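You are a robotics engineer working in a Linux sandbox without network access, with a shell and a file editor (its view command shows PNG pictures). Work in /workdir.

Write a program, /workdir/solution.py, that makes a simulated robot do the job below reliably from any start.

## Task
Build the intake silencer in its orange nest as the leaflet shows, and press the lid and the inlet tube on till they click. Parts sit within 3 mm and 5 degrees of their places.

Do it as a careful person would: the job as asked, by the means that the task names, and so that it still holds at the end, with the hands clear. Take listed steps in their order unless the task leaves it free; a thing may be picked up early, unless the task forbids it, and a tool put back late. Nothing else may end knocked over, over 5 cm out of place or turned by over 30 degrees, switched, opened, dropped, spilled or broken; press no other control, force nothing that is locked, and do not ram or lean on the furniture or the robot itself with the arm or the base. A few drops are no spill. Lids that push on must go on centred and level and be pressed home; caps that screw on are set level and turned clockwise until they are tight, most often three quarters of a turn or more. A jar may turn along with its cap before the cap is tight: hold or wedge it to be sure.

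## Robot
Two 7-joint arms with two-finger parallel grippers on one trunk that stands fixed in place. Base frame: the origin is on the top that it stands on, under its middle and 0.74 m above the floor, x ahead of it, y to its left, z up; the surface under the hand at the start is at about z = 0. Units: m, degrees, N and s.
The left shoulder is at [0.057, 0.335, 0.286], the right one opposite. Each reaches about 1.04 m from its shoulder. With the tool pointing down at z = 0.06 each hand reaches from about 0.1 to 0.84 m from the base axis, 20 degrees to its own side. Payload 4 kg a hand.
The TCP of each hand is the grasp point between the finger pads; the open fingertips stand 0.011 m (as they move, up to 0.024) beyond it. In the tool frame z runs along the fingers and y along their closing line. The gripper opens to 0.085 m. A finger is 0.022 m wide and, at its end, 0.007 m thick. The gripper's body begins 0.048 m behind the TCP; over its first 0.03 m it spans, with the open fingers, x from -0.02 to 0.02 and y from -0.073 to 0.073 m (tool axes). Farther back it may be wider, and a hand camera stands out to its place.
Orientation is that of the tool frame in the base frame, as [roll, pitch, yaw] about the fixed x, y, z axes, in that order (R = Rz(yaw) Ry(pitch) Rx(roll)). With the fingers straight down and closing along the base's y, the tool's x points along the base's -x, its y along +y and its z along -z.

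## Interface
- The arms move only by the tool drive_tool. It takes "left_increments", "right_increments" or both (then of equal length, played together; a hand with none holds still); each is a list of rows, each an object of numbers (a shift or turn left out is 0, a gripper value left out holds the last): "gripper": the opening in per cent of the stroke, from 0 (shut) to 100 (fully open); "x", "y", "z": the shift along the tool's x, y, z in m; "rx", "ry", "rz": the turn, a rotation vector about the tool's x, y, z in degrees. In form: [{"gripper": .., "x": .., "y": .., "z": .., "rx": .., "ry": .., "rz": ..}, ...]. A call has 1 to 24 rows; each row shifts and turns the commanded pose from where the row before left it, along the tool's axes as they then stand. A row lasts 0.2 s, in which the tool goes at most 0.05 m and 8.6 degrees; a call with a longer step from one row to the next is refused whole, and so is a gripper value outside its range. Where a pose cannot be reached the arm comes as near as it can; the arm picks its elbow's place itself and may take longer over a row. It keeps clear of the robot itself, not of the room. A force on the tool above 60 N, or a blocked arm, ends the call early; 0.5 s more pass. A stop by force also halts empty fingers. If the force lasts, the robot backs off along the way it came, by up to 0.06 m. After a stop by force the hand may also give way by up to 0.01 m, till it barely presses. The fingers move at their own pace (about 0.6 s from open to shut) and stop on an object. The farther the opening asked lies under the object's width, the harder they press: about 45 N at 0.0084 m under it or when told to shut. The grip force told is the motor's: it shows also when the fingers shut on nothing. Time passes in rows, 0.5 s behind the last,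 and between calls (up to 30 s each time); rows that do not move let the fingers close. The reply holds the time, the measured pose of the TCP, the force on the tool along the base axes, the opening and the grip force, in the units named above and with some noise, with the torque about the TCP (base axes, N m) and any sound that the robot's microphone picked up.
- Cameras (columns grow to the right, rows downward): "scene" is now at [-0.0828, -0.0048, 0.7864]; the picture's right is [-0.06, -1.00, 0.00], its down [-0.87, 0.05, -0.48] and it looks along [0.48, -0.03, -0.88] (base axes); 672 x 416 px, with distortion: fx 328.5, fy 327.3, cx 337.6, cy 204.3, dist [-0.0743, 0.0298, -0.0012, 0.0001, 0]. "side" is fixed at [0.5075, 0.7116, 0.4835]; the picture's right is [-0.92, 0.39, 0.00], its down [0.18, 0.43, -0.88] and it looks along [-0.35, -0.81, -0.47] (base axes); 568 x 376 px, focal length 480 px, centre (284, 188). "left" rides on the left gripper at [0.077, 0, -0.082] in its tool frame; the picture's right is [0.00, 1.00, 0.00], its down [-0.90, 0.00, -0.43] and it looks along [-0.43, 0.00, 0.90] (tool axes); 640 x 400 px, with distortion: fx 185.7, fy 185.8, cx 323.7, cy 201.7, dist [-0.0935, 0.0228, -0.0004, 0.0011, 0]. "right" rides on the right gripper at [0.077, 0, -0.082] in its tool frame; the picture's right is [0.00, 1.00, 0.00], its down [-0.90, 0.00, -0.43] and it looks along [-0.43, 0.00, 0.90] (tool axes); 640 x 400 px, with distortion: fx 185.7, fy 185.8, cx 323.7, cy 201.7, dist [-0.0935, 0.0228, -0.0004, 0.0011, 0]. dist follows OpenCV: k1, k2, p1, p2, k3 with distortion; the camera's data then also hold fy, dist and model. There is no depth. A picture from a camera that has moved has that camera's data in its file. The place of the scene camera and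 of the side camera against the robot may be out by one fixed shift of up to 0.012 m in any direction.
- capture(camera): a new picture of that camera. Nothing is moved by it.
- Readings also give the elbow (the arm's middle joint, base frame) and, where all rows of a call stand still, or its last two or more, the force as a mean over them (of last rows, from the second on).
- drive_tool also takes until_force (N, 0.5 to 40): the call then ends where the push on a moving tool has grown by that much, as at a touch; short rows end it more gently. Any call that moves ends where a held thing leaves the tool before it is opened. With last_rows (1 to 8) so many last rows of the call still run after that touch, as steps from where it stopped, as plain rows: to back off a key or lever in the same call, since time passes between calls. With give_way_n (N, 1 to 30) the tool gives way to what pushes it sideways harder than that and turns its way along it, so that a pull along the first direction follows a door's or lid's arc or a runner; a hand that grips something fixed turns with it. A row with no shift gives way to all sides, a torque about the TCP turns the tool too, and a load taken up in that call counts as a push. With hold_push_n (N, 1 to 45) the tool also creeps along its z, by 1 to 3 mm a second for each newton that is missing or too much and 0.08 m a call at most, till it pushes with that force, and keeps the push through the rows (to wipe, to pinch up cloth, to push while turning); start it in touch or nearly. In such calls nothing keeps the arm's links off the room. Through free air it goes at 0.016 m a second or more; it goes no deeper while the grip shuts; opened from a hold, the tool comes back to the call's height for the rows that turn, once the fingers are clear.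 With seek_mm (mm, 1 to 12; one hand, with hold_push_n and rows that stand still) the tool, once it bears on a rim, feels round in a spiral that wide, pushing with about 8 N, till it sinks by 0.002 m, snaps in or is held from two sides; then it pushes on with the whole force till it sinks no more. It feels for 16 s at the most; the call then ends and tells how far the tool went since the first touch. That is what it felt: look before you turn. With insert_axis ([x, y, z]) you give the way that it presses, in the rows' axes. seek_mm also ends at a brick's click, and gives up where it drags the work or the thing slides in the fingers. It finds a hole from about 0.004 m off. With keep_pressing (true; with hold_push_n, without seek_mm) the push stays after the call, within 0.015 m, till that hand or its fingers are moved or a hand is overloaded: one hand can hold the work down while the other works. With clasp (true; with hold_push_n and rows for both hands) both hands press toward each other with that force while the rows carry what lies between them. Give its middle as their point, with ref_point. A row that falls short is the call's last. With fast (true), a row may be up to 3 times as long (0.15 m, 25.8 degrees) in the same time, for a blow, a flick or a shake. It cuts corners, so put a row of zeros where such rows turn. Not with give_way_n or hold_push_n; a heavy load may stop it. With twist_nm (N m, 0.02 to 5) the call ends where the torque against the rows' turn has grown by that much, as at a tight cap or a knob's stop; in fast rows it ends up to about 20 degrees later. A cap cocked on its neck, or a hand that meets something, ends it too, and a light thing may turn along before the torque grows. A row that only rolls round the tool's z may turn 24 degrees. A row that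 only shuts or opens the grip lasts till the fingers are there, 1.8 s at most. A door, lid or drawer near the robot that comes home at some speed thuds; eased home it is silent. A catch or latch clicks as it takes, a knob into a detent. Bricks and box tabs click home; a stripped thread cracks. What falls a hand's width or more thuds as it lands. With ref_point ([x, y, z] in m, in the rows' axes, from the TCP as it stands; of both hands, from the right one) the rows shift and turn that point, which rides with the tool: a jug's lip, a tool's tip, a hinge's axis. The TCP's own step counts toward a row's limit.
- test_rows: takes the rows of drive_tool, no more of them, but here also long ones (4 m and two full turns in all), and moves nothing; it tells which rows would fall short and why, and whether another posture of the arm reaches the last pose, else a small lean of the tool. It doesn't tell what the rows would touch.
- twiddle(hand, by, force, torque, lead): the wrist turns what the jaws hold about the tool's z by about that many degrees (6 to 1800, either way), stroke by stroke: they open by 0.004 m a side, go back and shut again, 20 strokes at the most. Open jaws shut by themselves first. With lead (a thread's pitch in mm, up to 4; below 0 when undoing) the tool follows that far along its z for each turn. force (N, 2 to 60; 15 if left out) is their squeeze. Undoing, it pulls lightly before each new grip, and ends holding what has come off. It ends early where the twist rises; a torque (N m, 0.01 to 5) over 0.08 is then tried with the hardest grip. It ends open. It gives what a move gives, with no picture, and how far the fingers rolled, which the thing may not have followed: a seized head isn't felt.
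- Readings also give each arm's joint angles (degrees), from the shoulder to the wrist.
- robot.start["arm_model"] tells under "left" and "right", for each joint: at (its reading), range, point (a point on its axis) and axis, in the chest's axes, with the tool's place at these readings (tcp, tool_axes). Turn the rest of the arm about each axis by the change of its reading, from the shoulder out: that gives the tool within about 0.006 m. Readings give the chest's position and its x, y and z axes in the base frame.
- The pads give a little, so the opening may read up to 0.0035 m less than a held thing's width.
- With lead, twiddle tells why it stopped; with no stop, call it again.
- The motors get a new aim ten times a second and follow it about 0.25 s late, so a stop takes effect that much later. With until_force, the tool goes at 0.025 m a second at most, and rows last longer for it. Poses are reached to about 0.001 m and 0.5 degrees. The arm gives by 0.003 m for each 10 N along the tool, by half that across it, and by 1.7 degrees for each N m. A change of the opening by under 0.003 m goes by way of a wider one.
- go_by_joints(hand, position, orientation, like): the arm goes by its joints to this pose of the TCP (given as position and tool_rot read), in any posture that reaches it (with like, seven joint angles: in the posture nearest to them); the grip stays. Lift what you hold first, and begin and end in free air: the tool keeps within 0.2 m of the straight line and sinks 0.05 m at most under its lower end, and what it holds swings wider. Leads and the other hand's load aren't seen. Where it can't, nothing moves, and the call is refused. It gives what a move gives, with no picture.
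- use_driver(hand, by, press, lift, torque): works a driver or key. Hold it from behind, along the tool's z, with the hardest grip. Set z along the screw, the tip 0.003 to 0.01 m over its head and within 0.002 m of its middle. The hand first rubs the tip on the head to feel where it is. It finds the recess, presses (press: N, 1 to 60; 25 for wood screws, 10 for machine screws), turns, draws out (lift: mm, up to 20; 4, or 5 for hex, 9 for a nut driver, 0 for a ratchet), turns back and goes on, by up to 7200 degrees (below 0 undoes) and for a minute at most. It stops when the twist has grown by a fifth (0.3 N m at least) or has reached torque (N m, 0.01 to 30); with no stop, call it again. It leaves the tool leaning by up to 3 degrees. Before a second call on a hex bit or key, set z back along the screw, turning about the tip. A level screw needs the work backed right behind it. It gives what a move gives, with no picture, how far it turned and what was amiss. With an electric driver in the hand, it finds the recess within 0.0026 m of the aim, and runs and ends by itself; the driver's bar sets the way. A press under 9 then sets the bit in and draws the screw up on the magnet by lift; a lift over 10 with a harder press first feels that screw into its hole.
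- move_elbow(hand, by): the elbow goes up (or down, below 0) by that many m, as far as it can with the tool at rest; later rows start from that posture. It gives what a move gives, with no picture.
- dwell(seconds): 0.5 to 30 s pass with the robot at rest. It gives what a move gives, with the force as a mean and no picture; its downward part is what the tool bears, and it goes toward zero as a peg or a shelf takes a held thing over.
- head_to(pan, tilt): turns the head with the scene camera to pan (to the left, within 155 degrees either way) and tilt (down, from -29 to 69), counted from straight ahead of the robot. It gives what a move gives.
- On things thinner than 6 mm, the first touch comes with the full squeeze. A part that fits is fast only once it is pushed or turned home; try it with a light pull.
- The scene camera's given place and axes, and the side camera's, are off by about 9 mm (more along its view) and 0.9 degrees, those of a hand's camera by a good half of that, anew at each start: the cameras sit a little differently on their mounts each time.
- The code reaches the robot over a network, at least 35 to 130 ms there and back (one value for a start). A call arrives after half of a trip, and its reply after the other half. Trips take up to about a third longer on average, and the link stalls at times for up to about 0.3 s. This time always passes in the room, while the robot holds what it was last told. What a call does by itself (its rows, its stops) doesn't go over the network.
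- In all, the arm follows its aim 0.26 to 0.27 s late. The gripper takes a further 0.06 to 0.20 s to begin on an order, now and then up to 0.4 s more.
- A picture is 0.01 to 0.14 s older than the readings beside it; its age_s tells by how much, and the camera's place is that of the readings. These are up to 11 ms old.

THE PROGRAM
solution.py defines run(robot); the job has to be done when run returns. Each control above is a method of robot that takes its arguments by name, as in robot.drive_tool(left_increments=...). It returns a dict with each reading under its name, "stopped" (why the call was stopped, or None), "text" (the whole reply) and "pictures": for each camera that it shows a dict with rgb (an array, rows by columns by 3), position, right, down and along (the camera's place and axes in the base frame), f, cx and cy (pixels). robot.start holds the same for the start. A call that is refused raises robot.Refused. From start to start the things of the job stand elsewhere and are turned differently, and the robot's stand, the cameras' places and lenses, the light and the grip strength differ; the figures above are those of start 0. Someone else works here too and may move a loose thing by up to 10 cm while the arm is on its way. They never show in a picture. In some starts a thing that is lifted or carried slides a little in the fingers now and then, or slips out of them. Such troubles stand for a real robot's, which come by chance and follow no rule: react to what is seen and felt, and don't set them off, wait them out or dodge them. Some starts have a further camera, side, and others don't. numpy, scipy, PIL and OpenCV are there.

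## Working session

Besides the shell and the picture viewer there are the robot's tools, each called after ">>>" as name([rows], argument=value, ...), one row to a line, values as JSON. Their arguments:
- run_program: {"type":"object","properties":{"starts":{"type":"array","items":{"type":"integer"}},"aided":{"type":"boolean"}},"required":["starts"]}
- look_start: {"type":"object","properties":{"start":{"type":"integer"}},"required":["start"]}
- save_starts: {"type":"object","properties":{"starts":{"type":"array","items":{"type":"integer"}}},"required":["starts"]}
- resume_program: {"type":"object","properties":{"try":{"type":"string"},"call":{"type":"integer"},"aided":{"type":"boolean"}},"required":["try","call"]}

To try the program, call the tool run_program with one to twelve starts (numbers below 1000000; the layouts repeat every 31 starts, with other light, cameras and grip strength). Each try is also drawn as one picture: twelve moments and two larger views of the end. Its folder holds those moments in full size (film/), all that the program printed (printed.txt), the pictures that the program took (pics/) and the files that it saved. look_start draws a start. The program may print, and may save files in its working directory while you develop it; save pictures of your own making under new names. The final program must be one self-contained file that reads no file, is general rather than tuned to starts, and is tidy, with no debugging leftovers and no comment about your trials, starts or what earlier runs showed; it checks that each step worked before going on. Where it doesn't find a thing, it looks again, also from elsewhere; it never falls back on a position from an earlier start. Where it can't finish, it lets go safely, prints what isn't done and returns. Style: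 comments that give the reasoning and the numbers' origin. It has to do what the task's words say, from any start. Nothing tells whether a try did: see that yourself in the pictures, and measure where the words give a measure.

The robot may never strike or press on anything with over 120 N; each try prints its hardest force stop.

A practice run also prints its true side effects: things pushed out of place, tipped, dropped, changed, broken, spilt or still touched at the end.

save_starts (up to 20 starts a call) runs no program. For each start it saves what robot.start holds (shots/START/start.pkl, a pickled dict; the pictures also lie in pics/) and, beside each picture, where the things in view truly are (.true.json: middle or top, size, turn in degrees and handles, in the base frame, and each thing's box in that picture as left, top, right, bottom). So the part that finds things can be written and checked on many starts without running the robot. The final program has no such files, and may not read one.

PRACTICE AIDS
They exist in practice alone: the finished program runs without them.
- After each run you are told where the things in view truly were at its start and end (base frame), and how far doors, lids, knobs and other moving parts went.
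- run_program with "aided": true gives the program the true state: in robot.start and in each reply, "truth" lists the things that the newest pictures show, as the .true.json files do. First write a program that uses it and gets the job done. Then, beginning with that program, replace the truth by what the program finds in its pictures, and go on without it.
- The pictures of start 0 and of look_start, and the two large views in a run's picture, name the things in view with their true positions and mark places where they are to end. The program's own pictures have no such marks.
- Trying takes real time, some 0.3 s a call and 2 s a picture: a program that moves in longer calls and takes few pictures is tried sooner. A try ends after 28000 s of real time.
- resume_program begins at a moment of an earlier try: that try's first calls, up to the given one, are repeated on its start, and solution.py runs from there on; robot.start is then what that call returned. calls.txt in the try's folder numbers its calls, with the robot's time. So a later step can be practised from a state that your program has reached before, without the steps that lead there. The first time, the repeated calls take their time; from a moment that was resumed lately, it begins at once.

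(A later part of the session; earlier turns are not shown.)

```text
                                                                                                                                                                                                                                                                                                                                                                                                                                                                                                                                                                                                                                                                                                                                                                                                                                                                                                                                                                                                                                                                                                                                                                                                                                                                                                                                                                                                                                                                                                                                                                                                                                                                                                                                                                                                                                                                                                                                                                                                                                                                                                                                                                                    .

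start 143: the program ran to its end; ended at 273 s after 161 calls; force stops 0; side effects: none; picture: runs/022_start143/film.png
truly, at the start (base frame, m): silencer bowl middle [0.381, 0.316, 0.013], turned -113.0 degrees; slotted core middle [0.202, -0.032, 0.018], turned -14.0 degrees; pleated element middle [0.231, 0.187, 0.016], turned 139.0 degrees; silencer lid middle [0.446, 0.103, 0.019], turned -20.0 degrees; inlet tube middle [0.486, -0.158, 0.023], turned -58.0 degrees; leaflet middle [0.626, 0.12, 0.133], turned -88.0 degrees; white peg board middle [0.37, -0.14, 0.009], turned -90.0 degrees
truly, at the end (base frame, m): silencer bowl middle [0.321, 0.05, 0.023], turned -107.0 degrees; slotted core middle [0.321, 0.05, 0.032], turned -8.0 degrees; pleated element middle [0.32, 0.051, 0.03], turned 146.0 degrees; silencer lid middle [0.321, 0.05, 0.047], turned -19.0 degrees; inlet tube middle [0.321, 0.05, 0.078], turned -29.0 degrees; white peg board middle [0.37, -0.14, 0.009], turned -90.0 degrees; leaflet middle [0.626, 0.12, 0.133], turned -88.0 degrees
 18) ('seek_mm', 3) [319.6, 50.1, 99.0] excess 0.7 F [-0.9, 0.0, 0.2] gap 13.1  it sank and bears again, or is held from two sides heard: snap
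#159 confirm flat tube at [320.0, 51.0, 78.0] tilt 0 off home [0.6, 0.2, 0.0] s0.81
#159 confirm free tube at [320.0, 51.0, 78.0] tilt 0 off home [0.5, 0.2, -0.1] s0.80
the tube is seated
the silencer is built
END calls 161 pictures 39 cpu 43 sim [273.1]
                                                                                                                                                                                                                                                                                                                                                                                                                                                                                                                                                                                                                                                                                                                                                                                                                                                                                                                                                                                                                                                                                                                                                                                                                                                                                                                                                                                                                                                                                                                                                                                                                                                                                                                                                                                                                                                                                                                                                                                                                                                                                                                                                                                    .

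start 144: the program ran to its end; ended at 324 s after 201 calls; force stops 0; side effects: none; picture: runs/022_start144/film.png
truly, at the start (base frame, m): silencer bowl middle [0.243, 0.15, 0.013], turned -147.0 degrees; slotted core middle [0.408, 0.183, 0.018], turned 111.0 degrees; pleated element middle [0.433, -0.073, 0.016], turned -167.0 degrees; silencer lid middle [0.27, -0.135, 0.019], turned -112.0 degrees; inlet tube middle [0.204, -0.219, 0.023], turned 179.0 degrees; white peg board middle [0.37, -0.19, 0.009], turned -90.0 degrees; leaflet middle [0.603, 0.043, 0.133], turned -99.0 degrees
truly, at the end (base frame, m): silencer bowl middle [0.32, 0.001, 0.023], turned -140.0 degrees; slotted core middle [0.32, 0.001, 0.032], turned 121.0 degrees; pleated element middle [0.32, 0.001, 0.03], turned -158.0 degrees; silencer lid middle [0.32, 0.001, 0.047], turned -97.0 degrees; inlet tube middle [0.32, 0.001, 0.078], turned -167.0 degrees; white peg board middle [0.37, -0.19, 0.009], turned -90.0 degrees
90 grip tube gap 12.8 slide 0.0
   #191 t310.9 ('until_force', 4) [319.8, 0.4, 98.3] excess 0.4 F [-1.0, -1.0, 1.1] gap 12.8 touch heard: snap
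#199 confirm flat tube at [320.0, 0.0, 78.0] tilt 0 off home [-0.1, 0.7, 0.0] s0.91
#199 confirm free tube at [320.0, -0.0, 79.0] tilt 0 off home [-0.1, 0.6, 0.7] s0.93
the tube is seated
the silencer is built
END calls 201 pictures 49 cpu 57 sim [323.8]
                                                                                                                                                                                                                                                                                                                                                                                                                                                                                                                                                                                                                                                                                                                                                                                                                                                                                                                                                                                                                                                                                                                                                                                                                                                                                                                                                                                                                                                                                                                                                                                                                                                                                                                                                                                                                                                                                                                                                                                                                                                                                                                                                                                    .

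start 145: the program ran to its end; ended at 303 s after 179 calls; force stops 0; side effects: none; picture: runs/022_start145/film.png
truly, at the start (base frame, m): silencer bowl middle [0.24, 0.029, 0.013], turned 168.0 degrees; slotted core middle [0.256, -0.122, 0.018], turned 58.0 degrees; pleated element middle [0.286, 0.173, 0.016], turned 11.0 degrees; silencer lid middle [0.17, 0.124, 0.019], turned -139.0 degrees; inlet tube middle [0.304, -0.414, 0.023], turned -145.0 degrees; white peg board middle [0.37, -0.24, 0.009], turned -90.0 degrees; leaflet middle [0.622, -0.049, 0.133], turned -93.0 degrees
truly, at the end (base frame, m): silencer bowl middle [0.32, -0.05, 0.023], turned 179.0 degrees; slotted core middle [0.32, -0.05, 0.032], turned 81.0 degrees; pleated element middle [0.32, -0.05, 0.03], turned 19.0 degrees; silencer lid middle [0.32, -0.05, 0.047], turned -138.0 degrees; inlet tube middle [0.32, -0.05, 0.078], turned -115.0 degrees; white peg board middle [0.37, -0.24, 0.009], turned -90.0 degrees
) ('seek_mm', 3) [322.6, -49.7, 98.1] excess 0.5 F [0.1, -0.6, 1.4] gap 13.2  it sank and bears again, or is held from two sides heard: snap
#177 confirm flat tube at [321.0, -50.0, 78.0] tilt 0 off home [0.1, 0.0, 0.0] s0.86
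#177 confirm free tube at [321.0, -49.0, 78.0] tilt 1 off home [0.1, 0.1, -0.0] s0.84
the tube is seated
the silencer is built
END calls 179 pictures 44 cpu 60 sim [303.2]
                                                                                                                                                                                                                                                                                                                                                                                                                                                                                                                                                                                                                                                                                                                                                                                                                                                                                                                                                                                                                                                                                                                                                                                                                                                                                                                                                                                                                                                                                                                                                                                                                                                                                                                                                                                                                                                                                                                                                                                                                                                                                                                                                                                    .

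start 146: the program ran to its end; ended at 296 s after 178 calls; force stops 0; side effects: none; picture: runs/022_start146/film.png
truly, at the start (base frame, m): silencer bowl middle [0.249, 0.096, 0.013], turned 94.0 degrees; slotted core middle [0.178, -0.005, 0.018], turned -134.0 degrees; pleated element middle [0.245, -0.211, 0.016], turned -52.0 degrees; silencer lid middle [0.123, -0.197, 0.019], turned -95.0 degrees; inlet tube middle [0.302, -0.23, 0.023], turned -36.0 degrees; leaflet middle [0.529, 0.073, 0.133], turned -77.0 degrees; white peg board middle [0.37, -0.24, 0.009], turned -90.0 degrees
truly, at the end (base frame, m): silencer bowl middle [0.32, -0.051, 0.023], turned 102.0 degrees; slotted core middle [0.32, -0.051, 0.032], turned -127.0 degrees; pleated element middle [0.321, -0.05, 0.03], turned -30.0 degrees; silencer lid middle [0.32, -0.051, 0.047], turned -94.0 degrees; inlet tube middle [0.32, -0.051, 0.078], turned -4.0 degrees; white peg board middle [0.37, -0.24, 0.009], turned -90.0 degrees; leaflet middle [0.529, 0.073, 0.133], turned -77.0 degrees
 tube gap 12.8 slide 0.0
   #168 t281.6 ('until_force', 4) [321.3, -48.1, 96.6] excess -0.5 F [-0.3, 1.3, -1.2] gap 12.8 touch heard: snap
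#176 confirm flat tube at [321.0, -51.0, 78.0] tilt 0 off home [0.4, -0.4, 0.0] s0.88
#176 confirm free tube at [321.0, -51.0, 77.0] tilt 0 off home [0.4, -0.4, -0.6] s0.87
the tube is seated
the silencer is built
END calls 178 pictures 44 cpu 58 sim [295.6]
                                                                                                                                                                                                                                                                                                                                                                                                                                                                                                                                                                                                                                                                                                                                                                                                                                                                                                                                                                                                                                                                                                                                                                                                                                                                                                                                                                                                                                                                                                                                                                                                                                                                                                                                                                                                                                                                                                                                                                                                                                                                                                                                                                                    .

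start 147: the program ran to its end; ended at 408 s after 207 calls; force stops 0; side effects: none; picture: runs/022_start147/film.png
truly, at the start (base frame, m): silencer bowl middle [0.328, 0.218, 0.013], turned -180.0 degrees; slotted core middle [0.397, -0.101, 0.008], turned 121.0 degrees; pleated element middle [0.185, 0.011, 0.016], turned -92.0 degrees; silencer lid middle [0.162, 0.227, 0.019], turned 114.0 degrees; inlet tube middle [0.424, 0.051, 0.023], turned -31.0 degrees; white peg board middle [0.345, -0.119, 0.009], turned -59.0 degrees; leaflet middle [0.616, 0.156, 0.133], turned -96.0 degrees; blue elements bin middle [0.63, 0.67, 0.045], turned -88.0 degrees
truly, at the end (base frame, m): silencer bowl middle [0.32, 0.049, 0.023], turned -172.0 degrees; slotted core middle [0.32, 0.049, 0.032], turned 125.0 degrees; pleated element middle [0.32, 0.05, 0.03], turned -84.0 degrees; silencer lid middle [0.32, 0.049, 0.047], turned 116.0 degrees; inlet tube middle [0.32, 0.049, 0.078], turned -31.0 degrees; leaflet middle [0.616, 0.156, 0.133], turned -96.0 degrees; white peg board middle [0.345, -0.119, 0.009], turned -59.0 degrees
('seek_mm', 3) [319.7, 48.5, 99.2] excess 0.4 F [-0.1, 0.4, 0.3] gap 13.2  it sank and bears again, or is held from two sides heard: snap
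#205 confirm flat tube at [319.0, 49.0, 78.0] tilt 0 off home [-0.3, -0.2, 0.0] s0.85
#205 confirm free tube at [319.0, 49.0, 78.0] tilt 0 off home [-0.4, -0.2, -0.2] s0.84
the tube is seated
the silencer is built
END calls 207 pictures 51 cpu 123 sim [407.5]
                                                                                                                                                                                                                                                                                                                                                                                                                                                                                                                                                                                                                                                                                                                                                                                                                                                                                                                                                                                                                                                                                                                                                                                                                                                                                                                                                                                                                                                                                                                                                                                                                                                                                                                                                                                                                                                                                                                                                                                                                                                                                                                                                                                    .
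```

```bash
cd /workdir; grep -H 'trouble\|thud\|stopped\|REST\|POUR\|slide [-1-9]\|hold_push_n., 36\|until_force., 36' runs/022_*/printed.txt | sed 's/runs.022_start//; s/.printed.txt//' | cut -c1-150; grep -h 'F \[' runs/02[02]_*/printed.txt | grep -v "until_force\|hold_push" | cut -c1-120 | head -20
```

```text
138:trouble: stopped in row 18 (left hand): the held thing left the tool
139:#73 grip core gap 16.2 slide -2.5
139:trouble: the core does not sit true
139:trouble: stopped in row 15 (left hand): the held thing left the tool
139:trouble: stopped in row 11 (left hand): the held thing left the tool
142:trouble: the bowl is no longer where it was
144:trouble: the bowl is no longer where it was
144:trouble: stopped in row 15 (left hand): the held thing left the tool
145:trouble: the bowl is no longer where it was
146:trouble: the bowl is no longer where it was
147:#91 PICK left core at [397.0, -102.0, 8.0] tilt 90 yaw/lean [211.0, 0.0] REST 20.0
   #97 t163.8 [298.2, 166.5, 107.5] excess 48.5 F [0.6, -0.1, -0.2] gap 0.0  the held thing left the tool
   #127 t239.2 [319.6, 0.9, 59.1] excess -0.1 F [3.2, -5.5, 5.4] gap 55.5 
   #104 t221.8 [551.1, 22.5, 49.6] excess 7.5 F [-3.7, 0.8, -1.7] gap 55.7 
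   #148 t272.7 [269.0, -0.6, 59.7] excess 0.1 F [4.3, 2.5, 6.1] gap 55.6 
   #158 t289.4 [220.9, -49.5, 54.7] excess -3.5 F [-5.6, 1.8, 3.9] gap 55.9 
   #56 t106.9 [319.2, -99.2, 47.7] excess 7.1 F [1.1, -3.9, -1.8] gap 55.5 
   #47 t100.0 [146.2, 46.1, 32.1]  F [0.4, 1.0, 4.1] gap 55.4 
   #97 t173.0 [269.1, 48.6, 161.5] excess 102.5 F [-0.2, -0.1, 0.5] gap 0.0  the held thing left the tool heard: thud
   #143 t251.6 [400.7, 19.7, 58.0] excess 0.0 F [-2.8, 2.9, 8.5] gap 55.8 
   #136 t225.2 [319.7, -2.7, 95.4] excess 37.4 F [0.7, -0.2, -1.1] gap 0.3  the held thing left the tool
   #146 t263.7 [258.9, 68.5, 98.2] excess 39.5 F [-0.3, 0.4, 0.2] gap 0.1  the held thing left the tool
   #167 t317.4 [257.9, 49.3, 96.0] excess 37.7 F [0.4, -0.3, 1.0] gap 0.0  the held thing left the tool
   #141 t274.6 [272.3, 55.7, 59.6] excess 0.4 F [-3.1, 2.3, 7.9] gap 55.6 
   #168 t274.8 [291.3, -56.3, 122.4] excess 24.7 F [0.4, -0.8, -0.4] gap 0.0  the held thing left the tool
   #144 t246.2 [321.3, -50.1, 58.9] excess 0.2 F [-1.2, 0.5, 6.2] gap 56.1 
```

>>> run_program(starts=[148,149,150,151,152,153,154,179,180,181,178,163])

```text
start 148: the program ran to its end; ended at 310 s after 181 calls; force stops 0; side effects: none; picture: runs/023_start148/film.png
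truly, at the start (base frame, m): silencer bowl middle [0.318, 0.246, 0.013], turned -126.0 degrees; slotted core middle [0.231, -0.051, 0.028], turned 107.0 degrees; pleated element middle [0.317, -0.044, 0.016], turned 116.0 degrees; silencer lid middle [0.033, -0.112, 0.019], turned 99.0 degrees; inlet tube middle [0.112, -0.068, 0.023], turned 59.0 degrees; leaflet middle [0.51, -0.042, 0.133], turned -98.0 degrees; white peg board middle [0.27, -0.24, 0.009], turned -90.0 degrees
truly, at the end (base frame, m): silencer bowl middle [0.22, -0.05, 0.023], turned -117.0 degrees; slotted core middle [0.22, -0.05, 0.032], turned 131.0 degrees; pleated element middle [0.22, -0.049, 0.03], turned 124.0 degrees; silencer lid middle [0.22, -0.05, 0.047], turned 114.0 degrees; inlet tube middle [0.22, -0.05, 0.078], turned 59.0 degrees; white peg board middle [0.27, -0.24, 0.009], turned -90.0 degrees; blue elements bin middle [0.53, 0.57, 0.045], turned -88.0 degrees; leaflet middle [0.51, -0.042, 0.133], turned -98.0 degrees
grip tube gap 13.0 slide 0.0
   #171 t295.6 ('until_force', 4) [221.3, -52.4, 98.4] excess 0.5 F [-0.3, 0.0, 0.8] gap 13.0 touch heard: snap
#179 confirm flat tube at [220.0, -50.0, 78.0] tilt 0 off home [0.2, 0.1, 0.0] s0.91
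#179 confirm free tube at [220.0, -50.0, 78.0] tilt 0 off home [0.2, 0.2, -0.2] s0.91
the tube is seated
the silencer is built
END calls 181 pictures 42 cpu 58 sim [309.6]
                                                                                                                                                                                                                                                                                                                                                                                                                                                                                                                                                                                                                                                                                                                                                                                                                                                                                                                                                                                                                                                                                                                                                                                                                                                                                                                                                                                                                                                                                                                                                                                                                                                                                                                                                                                                                                                                                                                                                                                                                                                                                                                                                                                    .

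start 149: the program ran to its end; ended at 296 s after 177 calls; force stops 0; side effects: none; picture: runs/023_start149/film.png
truly, at the start (base frame, m): silencer bowl middle [0.278, 0.028, 0.013], turned 45.0 degrees; slotted core middle [0.408, 0.031, 0.028], turned 113.0 degrees; pleated element middle [0.266, -0.166, 0.016], turned 172.0 degrees; silencer lid middle [0.373, -0.13, 0.019], turned 76.0 degrees; inlet tube middle [0.485, -0.069, 0.023], turned 142.0 degrees; leaflet middle [0.453, 0.308, 0.133], turned -6.0 degrees; white peg board middle [0.59, 0.07, 0.009], turned 0.0 degrees
truly, at the end (base frame, m): silencer bowl middle [0.4, 0.019, 0.023], turned 53.0 degrees; slotted core middle [0.4, 0.019, 0.032], turned 121.0 degrees; pleated element middle [0.399, 0.02, 0.03], turned 180.0 degrees; silencer lid middle [0.4, 0.019, 0.047], turned 76.0 degrees; inlet tube middle [0.4, 0.019, 0.078], turned 142.0 degrees; leaflet middle [0.453, 0.308, 0.133], turned -6.0 degrees
 18) ('seek_mm', 3) [399.6, 19.2, 99.1] excess 0.5 F [0.0, 0.7, 2.5] gap 13.0  it sank and bears again, or is held from two sides heard: snap
#175 confirm flat tube at [400.0, 19.0, 78.0] tilt 0 off home [0.1, -0.3, 0.0] s0.89
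#175 confirm free tube at [400.0, 19.0, 79.0] tilt 0 off home [0.3, -0.4, 0.7] s0.92
the tube is seated
the silencer is built
END calls 177 pictures 42 cpu 61 sim [295.7]
                                                                                                                                                                                                                                                                                                                                                                                                                                                                                                                                                                                                                                                                                                                                                                                                                                                                                                                                                                                                                                                                                                                                                                                                                                                                                                                                                                                                                                                                                                                                                                                                                                                                                                                                                                                                                                                                                                                                                                                                                                                                                                                                                                                    .

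start 150: the program ran to its end; ended at 264 s after 158 calls; force stops 0; side effects: none; picture: runs/023_start150/film.png
truly, at the start (base frame, m): silencer bowl middle [0.304, 0.233, 0.013], turned -53.0 degrees; slotted core middle [0.421, -0.12, 0.03], turned -64.0 degrees; pleated element middle [0.423, 0.11, 0.016], turned -152.0 degrees; silencer lid middle [0.169, 0.059, 0.019], turned -115.0 degrees; inlet tube middle [0.324, -0.114, 0.023], turned -143.0 degrees; leaflet middle [0.619, 0.012, 0.133], turned -80.0 degrees; white peg board middle [0.392, -0.121, 0.009], turned -98.0 degrees
truly, at the end (base frame, m): silencer bowl middle [0.32, 0.05, 0.023], turned -47.0 degrees; slotted core middle [0.319, 0.05, 0.032], turned -51.0 degrees; pleated element middle [0.32, 0.049, 0.03], turned -139.0 degrees; silencer lid middle [0.32, 0.05, 0.047], turned -114.0 degrees; inlet tube middle [0.32, 0.05, 0.078], turned -128.0 degrees; white peg board middle [0.392, -0.121, 0.009], turned -98.0 degrees
ip tube gap 13.4 slide 0.0
   #148 t250.9 ('until_force', 4) [319.6, 49.8, 99.5] excess 0.4 F [-0.2, -0.6, -0.3] gap 13.4 touch heard: snap
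#156 confirm flat tube at [319.0, 50.0, 78.0] tilt 0 off home [-0.3, 0.0, 0.0] s0.85
#156 confirm free tube at [319.0, 50.0, 78.0] tilt 0 off home [-0.4, -0.0, -0.0] s0.85
the tube is seated
the silencer is built
END calls 158 pictures 39 cpu 50 sim [264.2]
                                                                                                                                                                                                                                                                                                                                                                                                                                                                                                                                                                                                                                                                                                                                                                                                                                                                                                                                                                                                                                                                                                                                                                                                                                                                                                                                                                                                                                                                                                                                                                                                                                                                                                                                                                                                                                                                                                                                                                                                                                                                                                                                                                                    .

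start 151: the program ran to its end; ended at 323 s after 173 calls; force stops 0; side effects: none; picture: runs/023_start151/film.png
truly, at the start (base frame, m): silencer bowl middle [0.319, 0.378, 0.013], turned -129.0 degrees; slotted core middle [0.386, -0.06, 0.018], turned 177.0 degrees; pleated element middle [0.238, 0.145, 0.016], turned -162.0 degrees; silencer lid middle [0.45, 0.077, 0.019], turned 31.0 degrees; inlet tube middle [0.458, -0.082, 0.023], turned -16.0 degrees; white peg board middle [0.37, -0.14, 0.009], turned -90.0 degrees; leaflet middle [0.611, 0.09, 0.133], turned -90.0 degrees; blue elements bin middle [0.63, 0.67, 0.045], turned -88.0 degrees
truly, at the end (base frame, m): silencer bowl middle [0.32, 0.049, 0.023], turned -140.0 degrees; slotted core middle [0.319, 0.049, 0.032], turned -165.0 degrees; pleated element middle [0.32, 0.05, 0.03], turned -143.0 degrees; silencer lid middle [0.32, 0.049, 0.047], turned 31.0 degrees; inlet tube middle [0.32, 0.049, 0.078], turned -16.0 degrees; white peg board middle [0.37, -0.14, 0.009], turned -90.0 degrees
grip tube gap 13.3 slide 0.0
   #163 t309.5 ('until_force', 4) [319.6, 49.7, 99.3] excess 0.5 F [0.9, 0.8, 0.2] gap 13.3 touch heard: snap
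#171 confirm flat tube at [319.0, 49.0, 78.0] tilt 0 off home [-0.7, -0.4, 0.0] s0.88
#171 confirm free tube at [319.0, 49.0, 78.0] tilt 0 off home [-0.7, -0.4, -0.2] s0.88
the tube is seated
the silencer is built
END calls 173 pictures 42 cpu 68 sim [323.4]
                                                                                                                                                                                                                                                                                                                                                                                                                                                                                                                                                                                                                                                                                                                                                                                                                                                                                                                                                                                                                                                                                                                                                                                                                                                                                                                                                                                                                                                                                                                                                                                                                                                                                                                                                                                                                                                                                                                                                                                                                                                                                                                                                                                    .

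start 152: the program ran to its end; ended at 312 s after 172 calls; force stops 0; side effects: none; picture: runs/023_start152/film.png
truly, at the start (base frame, m): silencer bowl middle [0.054, -0.12, 0.013], turned 64.0 degrees; slotted core middle [0.406, -0.003, 0.018], turned 58.0 degrees; pleated element middle [0.219, 0.062, 0.016], turned 45.0 degrees; silencer lid middle [0.33, -0.432, 0.019], turned -179.0 degrees; inlet tube middle [0.1, -0.216, 0.023], turned 147.0 degrees; leaflet middle [0.562, 0.006, 0.133], turned -96.0 degrees; white peg board middle [0.32, -0.29, 0.009], turned -90.0 degrees
truly, at the end (base frame, m): silencer bowl middle [0.27, -0.1, 0.023], turned 71.0 degrees; slotted core middle [0.27, -0.099, 0.032], turned 4.0 degrees; pleated element middle [0.27, -0.099, 0.03], turned 52.0 degrees; silencer lid middle [0.27, -0.1, 0.047], turned -118.0 degrees; inlet tube middle [0.27, -0.1, 0.078], turned -123.0 degrees; white peg board middle [0.32, -0.29, 0.009], turned -90.0 degrees; blue elements bin middle [0.58, 0.52, 0.045], turned -88.0 degrees
p tube gap 12.7 slide 0.0
   #162 t297.1 ('until_force', 4) [268.0, -101.0, 98.1] excess 0.7 F [-0.6, -0.2, 1.3] gap 12.7 touch heard: snap
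#170 confirm flat tube at [270.0, -100.0, 78.0] tilt 0 off home [0.4, 0.3, 0.0] s0.87
#170 confirm free tube at [270.0, -100.0, 79.0] tilt 0 off home [0.4, 0.1, 1.1] s0.89
the tube is seated
the silencer is built
END calls 172 pictures 39 cpu 49 sim [311.5]
                                                                                                                                                                                                                                                                                                                                                                                                                                                                                                                                                                                                                                                                                                                                                                                                                                                                                                                                                                                                                                                                                                                                                                                                                                                                                                                                                                                                                                                                                                                                                                                                                                                                                                                                                                                                                                                                                                                                                                                                                                                                                                                                                                                    .

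start 153: the program ran to its end; ended at 333 s after 182 calls; force stops 0; side effects: none; picture: runs/023_start153/film.png
truly, at the start (base frame, m): silencer bowl middle [0.303, 0.333, 0.013], turned -54.0 degrees; slotted core middle [0.164, -0.11, 0.018], turned -112.0 degrees; pleated element middle [0.109, 0.075, 0.016], turned 164.0 degrees; silencer lid middle [0.141, -0.003, 0.019], turned -113.0 degrees; inlet tube middle [0.264, -0.004, 0.023], turned -177.0 degrees; leaflet middle [0.552, 0.08, 0.133], turned -80.0 degrees; white peg board middle [0.32, -0.09, 0.009], turned -90.0 degrees
truly, at the end (base frame, m): silencer bowl middle [0.27, 0.1, 0.023], turned -48.0 degrees; slotted core middle [0.27, 0.099, 0.032], turned -103.0 degrees; pleated element middle [0.27, 0.1, 0.03], turned -157.0 degrees; silencer lid middle [0.27, 0.1, 0.047], turned -97.0 degrees; inlet tube middle [0.27, 0.1, 0.078], turned -163.0 degrees; leaflet middle [0.552, 0.08, 0.133], turned -80.0 degrees; white peg board middle [0.32, -0.09, 0.009], turned -90.0 degrees
rip tube gap 13.3 slide 0.0
   #172 t319.9 ('until_force', 4) [270.5, 100.3, 98.6] excess 0.2 F [1.1, -0.5, 0.7] gap 13.3 touch heard: snap
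#180 confirm flat tube at [271.0, 100.0, 78.0] tilt 0 off home [0.4, -0.4, 0.0] s0.90
#180 confirm free tube at [270.0, 100.0, 78.0] tilt 0 off home [0.3, -0.5, 0.0] s0.90
the tube is seated
the silencer is built
END calls 182 pictures 45 cpu 75 sim [333.5]
                                                                                                                                                                                                                                                                                                                                                                                                                                                                                                                                                                                                                                                                                                                                                                                                                                                                                                                                                                                                                                                                                                                                                                                                                                                                                                                                                                                                                                                                                                                                                                                                                                                                                                                                                                                                                                                                                                                                                                                                                                                                                                                                                                                    .

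start 154: the program ran to its end; ended at 281 s after 164 calls; force stops 0; side effects: none; picture: runs/023_start154/film.png
truly, at the start (base frame, m): silencer bowl middle [0.176, 0.15, 0.013], turned 12.0 degrees; slotted core middle [0.291, 0.136, 0.028], turned -147.0 degrees; pleated element middle [0.327, 0.255, 0.016], turned 102.0 degrees; silencer lid middle [0.181, 0.04, 0.019], turned 109.0 degrees; inlet tube middle [0.433, 0.113, 0.023], turned -48.0 degrees; white peg board middle [0.37, -0.09, 0.009], turned -90.0 degrees; leaflet middle [0.64, 0.07, 0.133], turned -93.0 degrees; blue elements bin middle [0.63, 0.72, 0.045], turned -88.0 degrees
truly, at the end (base frame, m): silencer bowl middle [0.321, 0.1, 0.023], turned 22.0 degrees; slotted core middle [0.321, 0.099, 0.032], turned -137.0 degrees; pleated element middle [0.321, 0.1, 0.03], turned 112.0 degrees; silencer lid middle [0.321, 0.1, 0.047], turned 110.0 degrees; inlet tube middle [0.321, 0.1, 0.078], turned -47.0 degrees; white peg board middle [0.37, -0.09, 0.009], turned -90.0 degrees
 ('seek_mm', 3) [320.9, 99.7, 96.1] excess -1.5 F [0.2, 1.3, 1.2] gap 12.8  it sank and bears again, or is held from two sides heard: snap
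#162 confirm flat tube at [322.0, 100.0, 78.0] tilt 0 off home [1.1, -0.3, 0.0] s0.82
#162 confirm free tube at [321.0, 100.0, 77.0] tilt 0 off home [0.9, -0.2, -0.8] s0.84
the tube is seated
the silencer is built
END calls 164 pictures 39 cpu 52 sim [280.6]
                                                                                                                                                                                                                                                                                                                                                                                                                                                                                                                                                                                                                                                                                                                                                                                                                                                                                                                                                                                                                                                                                                                                                                                                                                                                                                                                                                                                                                                                                                                                                                                                                                                                                                                                                                                                                                                                                                                                                                                                                                                                                                                                                                                    .

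start 179: the program ran to its end; ended at 916 s after 410 calls; force stops 0; side effects: none; picture: runs/023_start179/film.png
truly, at the start (base frame, m): silencer bowl middle [0.318, 0.246, 0.013], turned -126.0 degrees; slotted core middle [0.231, -0.051, 0.028], turned 107.0 degrees; pleated element middle [0.317, -0.044, 0.016], turned 116.0 degrees; silencer lid middle [0.033, -0.112, 0.019], turned 99.0 degrees; inlet tube middle [0.112, -0.068, 0.023], turned 59.0 degrees; leaflet middle [0.51, -0.042, 0.133], turned -98.0 degrees; white peg board middle [0.27, -0.24, 0.009], turned -90.0 degrees
truly, at the end (base frame, m): silencer bowl middle [0.22, -0.049, 0.023], turned -121.0 degrees; slotted core middle [0.219, -0.049, 0.032], turned 98.0 degrees; pleated element middle [0.22, -0.049, 0.03], turned 132.0 degrees; silencer lid middle [0.22, -0.049, 0.047], turned 115.0 degrees; inlet tube middle [0.22, -0.049, 0.078], turned 59.0 degrees; white peg board middle [0.27, -0.24, 0.009], turned -90.0 degrees; blue elements bin middle [0.53, 0.57, 0.045], turned -88.0 degrees
 tube gap 13.0 slide 0.0
   #400 t902.6 ('until_force', 4) [221.1, -51.9, 97.2] excess 0.1 F [-0.8, -0.4, 0.3] gap 13.0 touch heard: snap
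#408 confirm flat tube at [220.0, -50.0, 78.0] tilt 0 off home [-0.4, 0.5, 0.0] s0.74
#408 confirm free tube at [220.0, -50.0, 78.0] tilt 1 off home [-0.5, 0.6, -0.2] s0.75
the tube is seated
the silencer is built
END calls 410 pictures 98 cpu 535 sim [916.5]
                                                                                                                                                                                                                                                                                                                                                                                                                                                                                                                                                                                                                                                                                                                                                                                                                                                                                                                                                                                                                                                                                                                                                                                                                                                                                                                                                                                                                                                                                                                                                                                                                                                                                                                                                                                                                                                                                                                                                                                                                                                                                                                                                                                    .

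start 180: the program ran to its end; ended at 309 s after 175 calls; force stops 0; side effects: none; picture: runs/023_start180/film.png
truly, at the start (base frame, m): silencer bowl middle [0.278, 0.028, 0.013], turned 45.0 degrees; slotted core middle [0.408, 0.031, 0.028], turned 113.0 degrees; pleated element middle [0.266, -0.166, 0.016], turned 172.0 degrees; silencer lid middle [0.373, -0.13, 0.019], turned 76.0 degrees; inlet tube middle [0.485, -0.069, 0.023], turned 142.0 degrees; leaflet middle [0.453, 0.308, 0.133], turned -6.0 degrees; white peg board middle [0.59, 0.07, 0.009], turned 0.0 degrees
truly, at the end (base frame, m): silencer bowl middle [0.4, 0.02, 0.023], turned 55.0 degrees; slotted core middle [0.4, 0.02, 0.032], turned 92.0 degrees; pleated element middle [0.4, 0.02, 0.03], turned -179.0 degrees; silencer lid middle [0.4, 0.02, 0.047], turned 77.0 degrees; inlet tube middle [0.4, 0.02, 0.078], turned 142.0 degrees; leaflet middle [0.453, 0.308, 0.133], turned -6.0 degrees
grip tube gap 13.0 slide 0.0
   #165 t296.0 ('until_force', 4) [400.1, 19.9, 98.8] excess 0.4 F [-0.2, -1.0, 0.9] gap 13.0 touch heard: snap
#173 confirm flat tube at [400.0, 21.0, 78.0] tilt 0 off home [-0.1, 0.1, 0.0] s0.88
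#173 confirm free tube at [400.0, 20.0, 78.0] tilt 0 off home [-0.0, -0.1, 0.4] s0.88
the tube is seated
the silencer is built
END calls 175 pictures 42 cpu 59 sim [309.4]
                                                                                                                                                                                                                                                                                                                                                                                                                                                                                                                                                                                                                                                                                                                                                                                                                                                                                                                                                                                                                                                                                                                                                                                                                                                                                                                                                                                                                                                                                                                                                                                                                                                                                                                                                                                                                                                                                                                                                                                                                                                                                                                                                                                    .

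start 181: the program ran to its end; ended at 319 s after 192 calls; force stops 0; side effects: none; picture: runs/023_start181/film.png
truly, at the start (base frame, m): silencer bowl middle [0.304, 0.233, 0.013], turned -53.0 degrees; slotted core middle [0.421, -0.12, 0.03], turned -64.0 degrees; pleated element middle [0.423, 0.11, 0.016], turned -152.0 degrees; silencer lid middle [0.169, 0.059, 0.019], turned -115.0 degrees; inlet tube middle [0.324, -0.114, 0.023], turned -143.0 degrees; white peg board middle [0.392, -0.121, 0.009], turned -98.0 degrees; leaflet middle [0.619, 0.012, 0.133], turned -80.0 degrees
truly, at the end (base frame, m): silencer bowl middle [0.32, 0.05, 0.023], turned -78.0 degrees; slotted core middle [0.319, 0.05, 0.032], turned -42.0 degrees; pleated element middle [0.319, 0.049, 0.03], turned -146.0 degrees; silencer lid middle [0.32, 0.05, 0.047], turned -67.0 degrees; inlet tube middle [0.32, 0.05, 0.078], turned -120.0 degrees; white peg board middle [0.392, -0.121, 0.009], turned -98.0 degrees
grip tube gap 12.6 slide 0.0
   #182 t305.7 ('until_force', 4) [319.5, 49.9, 99.2] excess 0.5 F [0.4, 1.0, -0.5] gap 12.6 touch heard: snap
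#190 confirm flat tube at [319.0, 49.0, 78.0] tilt 0 off home [-0.5, -0.1, 0.0] s0.90
#190 confirm free tube at [319.0, 49.0, 79.0] tilt 0 off home [-0.4, -0.4, 1.2] s0.92
the tube is seated
the silencer is built
END calls 192 pictures 46 cpu 58 sim [318.9]
                                                                                                                                                                                                                                                                                                                                                                                                                                                                                                                                                                                                                                                                                                                                                                                                                                                                                                                                                                                                                                                                                                                                                                                                                                                                                                                                                                                                                                                                                                                                                                                                                                                                                                                                                                                                                                                                                                                                                                                                                                                                                                                                                                                    .

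start 178: the program ran to its end; ended at 367 s after 205 calls; force stops 0; side effects: none; picture: runs/023_start178/film.png
truly, at the start (base frame, m): silencer bowl middle [0.328, 0.218, 0.013], turned -180.0 degrees; slotted core middle [0.397, -0.101, 0.008], turned 121.0 degrees; pleated element middle [0.185, 0.011, 0.016], turned -92.0 degrees; silencer lid middle [0.162, 0.227, 0.019], turned 114.0 degrees; inlet tube middle [0.424, 0.051, 0.023], turned -31.0 degrees; white peg board middle [0.345, -0.119, 0.009], turned -59.0 degrees; leaflet middle [0.616, 0.156, 0.133], turned -96.0 degrees
truly, at the end (base frame, m): silencer bowl middle [0.32, 0.049, 0.023], turned 173.0 degrees; slotted core middle [0.32, 0.05, 0.032], turned 95.0 degrees; pleated element middle [0.32, 0.05, 0.03], turned -84.0 degrees; silencer lid middle [0.32, 0.049, 0.047], turned 115.0 degrees; inlet tube middle [0.32, 0.049, 0.078], turned -32.0 degrees; leaflet middle [0.616, 0.156, 0.133], turned -96.0 degrees; white peg board middle [0.345, -0.119, 0.009], turned -59.0 degrees
 grip tube gap 12.9 slide 0.0
   #195 t353.5 ('until_force', 4) [320.4, 49.7, 98.7] excess 0.5 F [0.0, 0.1, 1.2] gap 12.9 touch heard: snap
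#203 confirm flat tube at [320.0, 49.0, 78.0] tilt 0 off home [-0.2, -0.6, 0.0] s0.86
#203 confirm free tube at [320.0, 49.0, 78.0] tilt 0 off home [-0.2, -0.5, 0.3] s0.87
the tube is seated
the silencer is built
END calls 205 pictures 50 cpu 93 sim [366.8]
                                                                                                                                                                                                                                                                                                                                                                                                                                                                                                                                                                                                                                                                                                                                                                                                                                                                                                                                                                                                                                                                                                                                                                                                                                                                                                                                                                                                                                                                                                                                                                                                                                                                                                                                                                                                                                                                                                                                                                                                                                                                                                                                                                                    .

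start 163: the program ran to its end; ended at 386 s after 191 calls; force stops 0; side effects: none; picture: runs/023_start163/film.png
truly, at the start (base frame, m): silencer bowl middle [0.117, 0.048, 0.013], turned 118.0 degrees; slotted core middle [0.246, -0.089, 0.028], turned -35.0 degrees; pleated element middle [0.045, 0.139, 0.016], turned 21.0 degrees; silencer lid middle [0.226, 0.102, 0.019], turned 0.0 degrees; inlet tube middle [0.319, -0.074, 0.023], turned 116.0 degrees; leaflet middle [0.494, -0.124, 0.133], turned -94.0 degrees; white peg board middle [0.27, -0.24, 0.009], turned -90.0 degrees; blue elements bin middle [0.53, 0.57, 0.045], turned -88.0 degrees
truly, at the end (base frame, m): silencer bowl middle [0.221, -0.05, 0.023], turned 154.0 degrees; slotted core middle [0.221, -0.05, 0.032], turned -13.0 degrees; pleated element middle [0.221, -0.049, 0.03], turned 27.0 degrees; silencer lid middle [0.221, -0.05, 0.047], turned -1.0 degrees; inlet tube middle [0.221, -0.05, 0.078], turned 131.0 degrees; white peg board middle [0.27, -0.24, 0.009], turned -90.0 degrees; leaflet middle [0.494, -0.124, 0.133], turned -94.0 degrees; blue elements bin middle [0.53, 0.57, 0.045], turned -88.0 degrees
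p tube gap 13.1 slide 0.0
   #181 t371.4 ('until_force', 4) [220.8, -49.8, 99.1] excess 0.4 F [0.0, -0.1, 1.3] gap 13.1 touch heard: snap
#189 confirm flat tube at [221.0, -50.0, 78.0] tilt 0 off home [0.5, -0.1, 0.0] s0.75
#189 confirm free tube at [221.0, -50.0, 77.0] tilt 1 off home [0.4, -0.3, -0.8] s0.78
the tube is seated
the silencer is built
END calls 191 pictures 45 cpu 110 sim [385.9]
                                                                                                                                                                                                                                                                                                                                                                                                                                                                                                                                                                                                                                                                                                                                                                                                                                                                                                                                                                                                                                                                                                                                                                                                                                                                                                                                                                                                                                                                                                                                                                                                                                                                                                                                                                                                                                                                                                                                                                                                                                                                                  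                                                                                                  .
```

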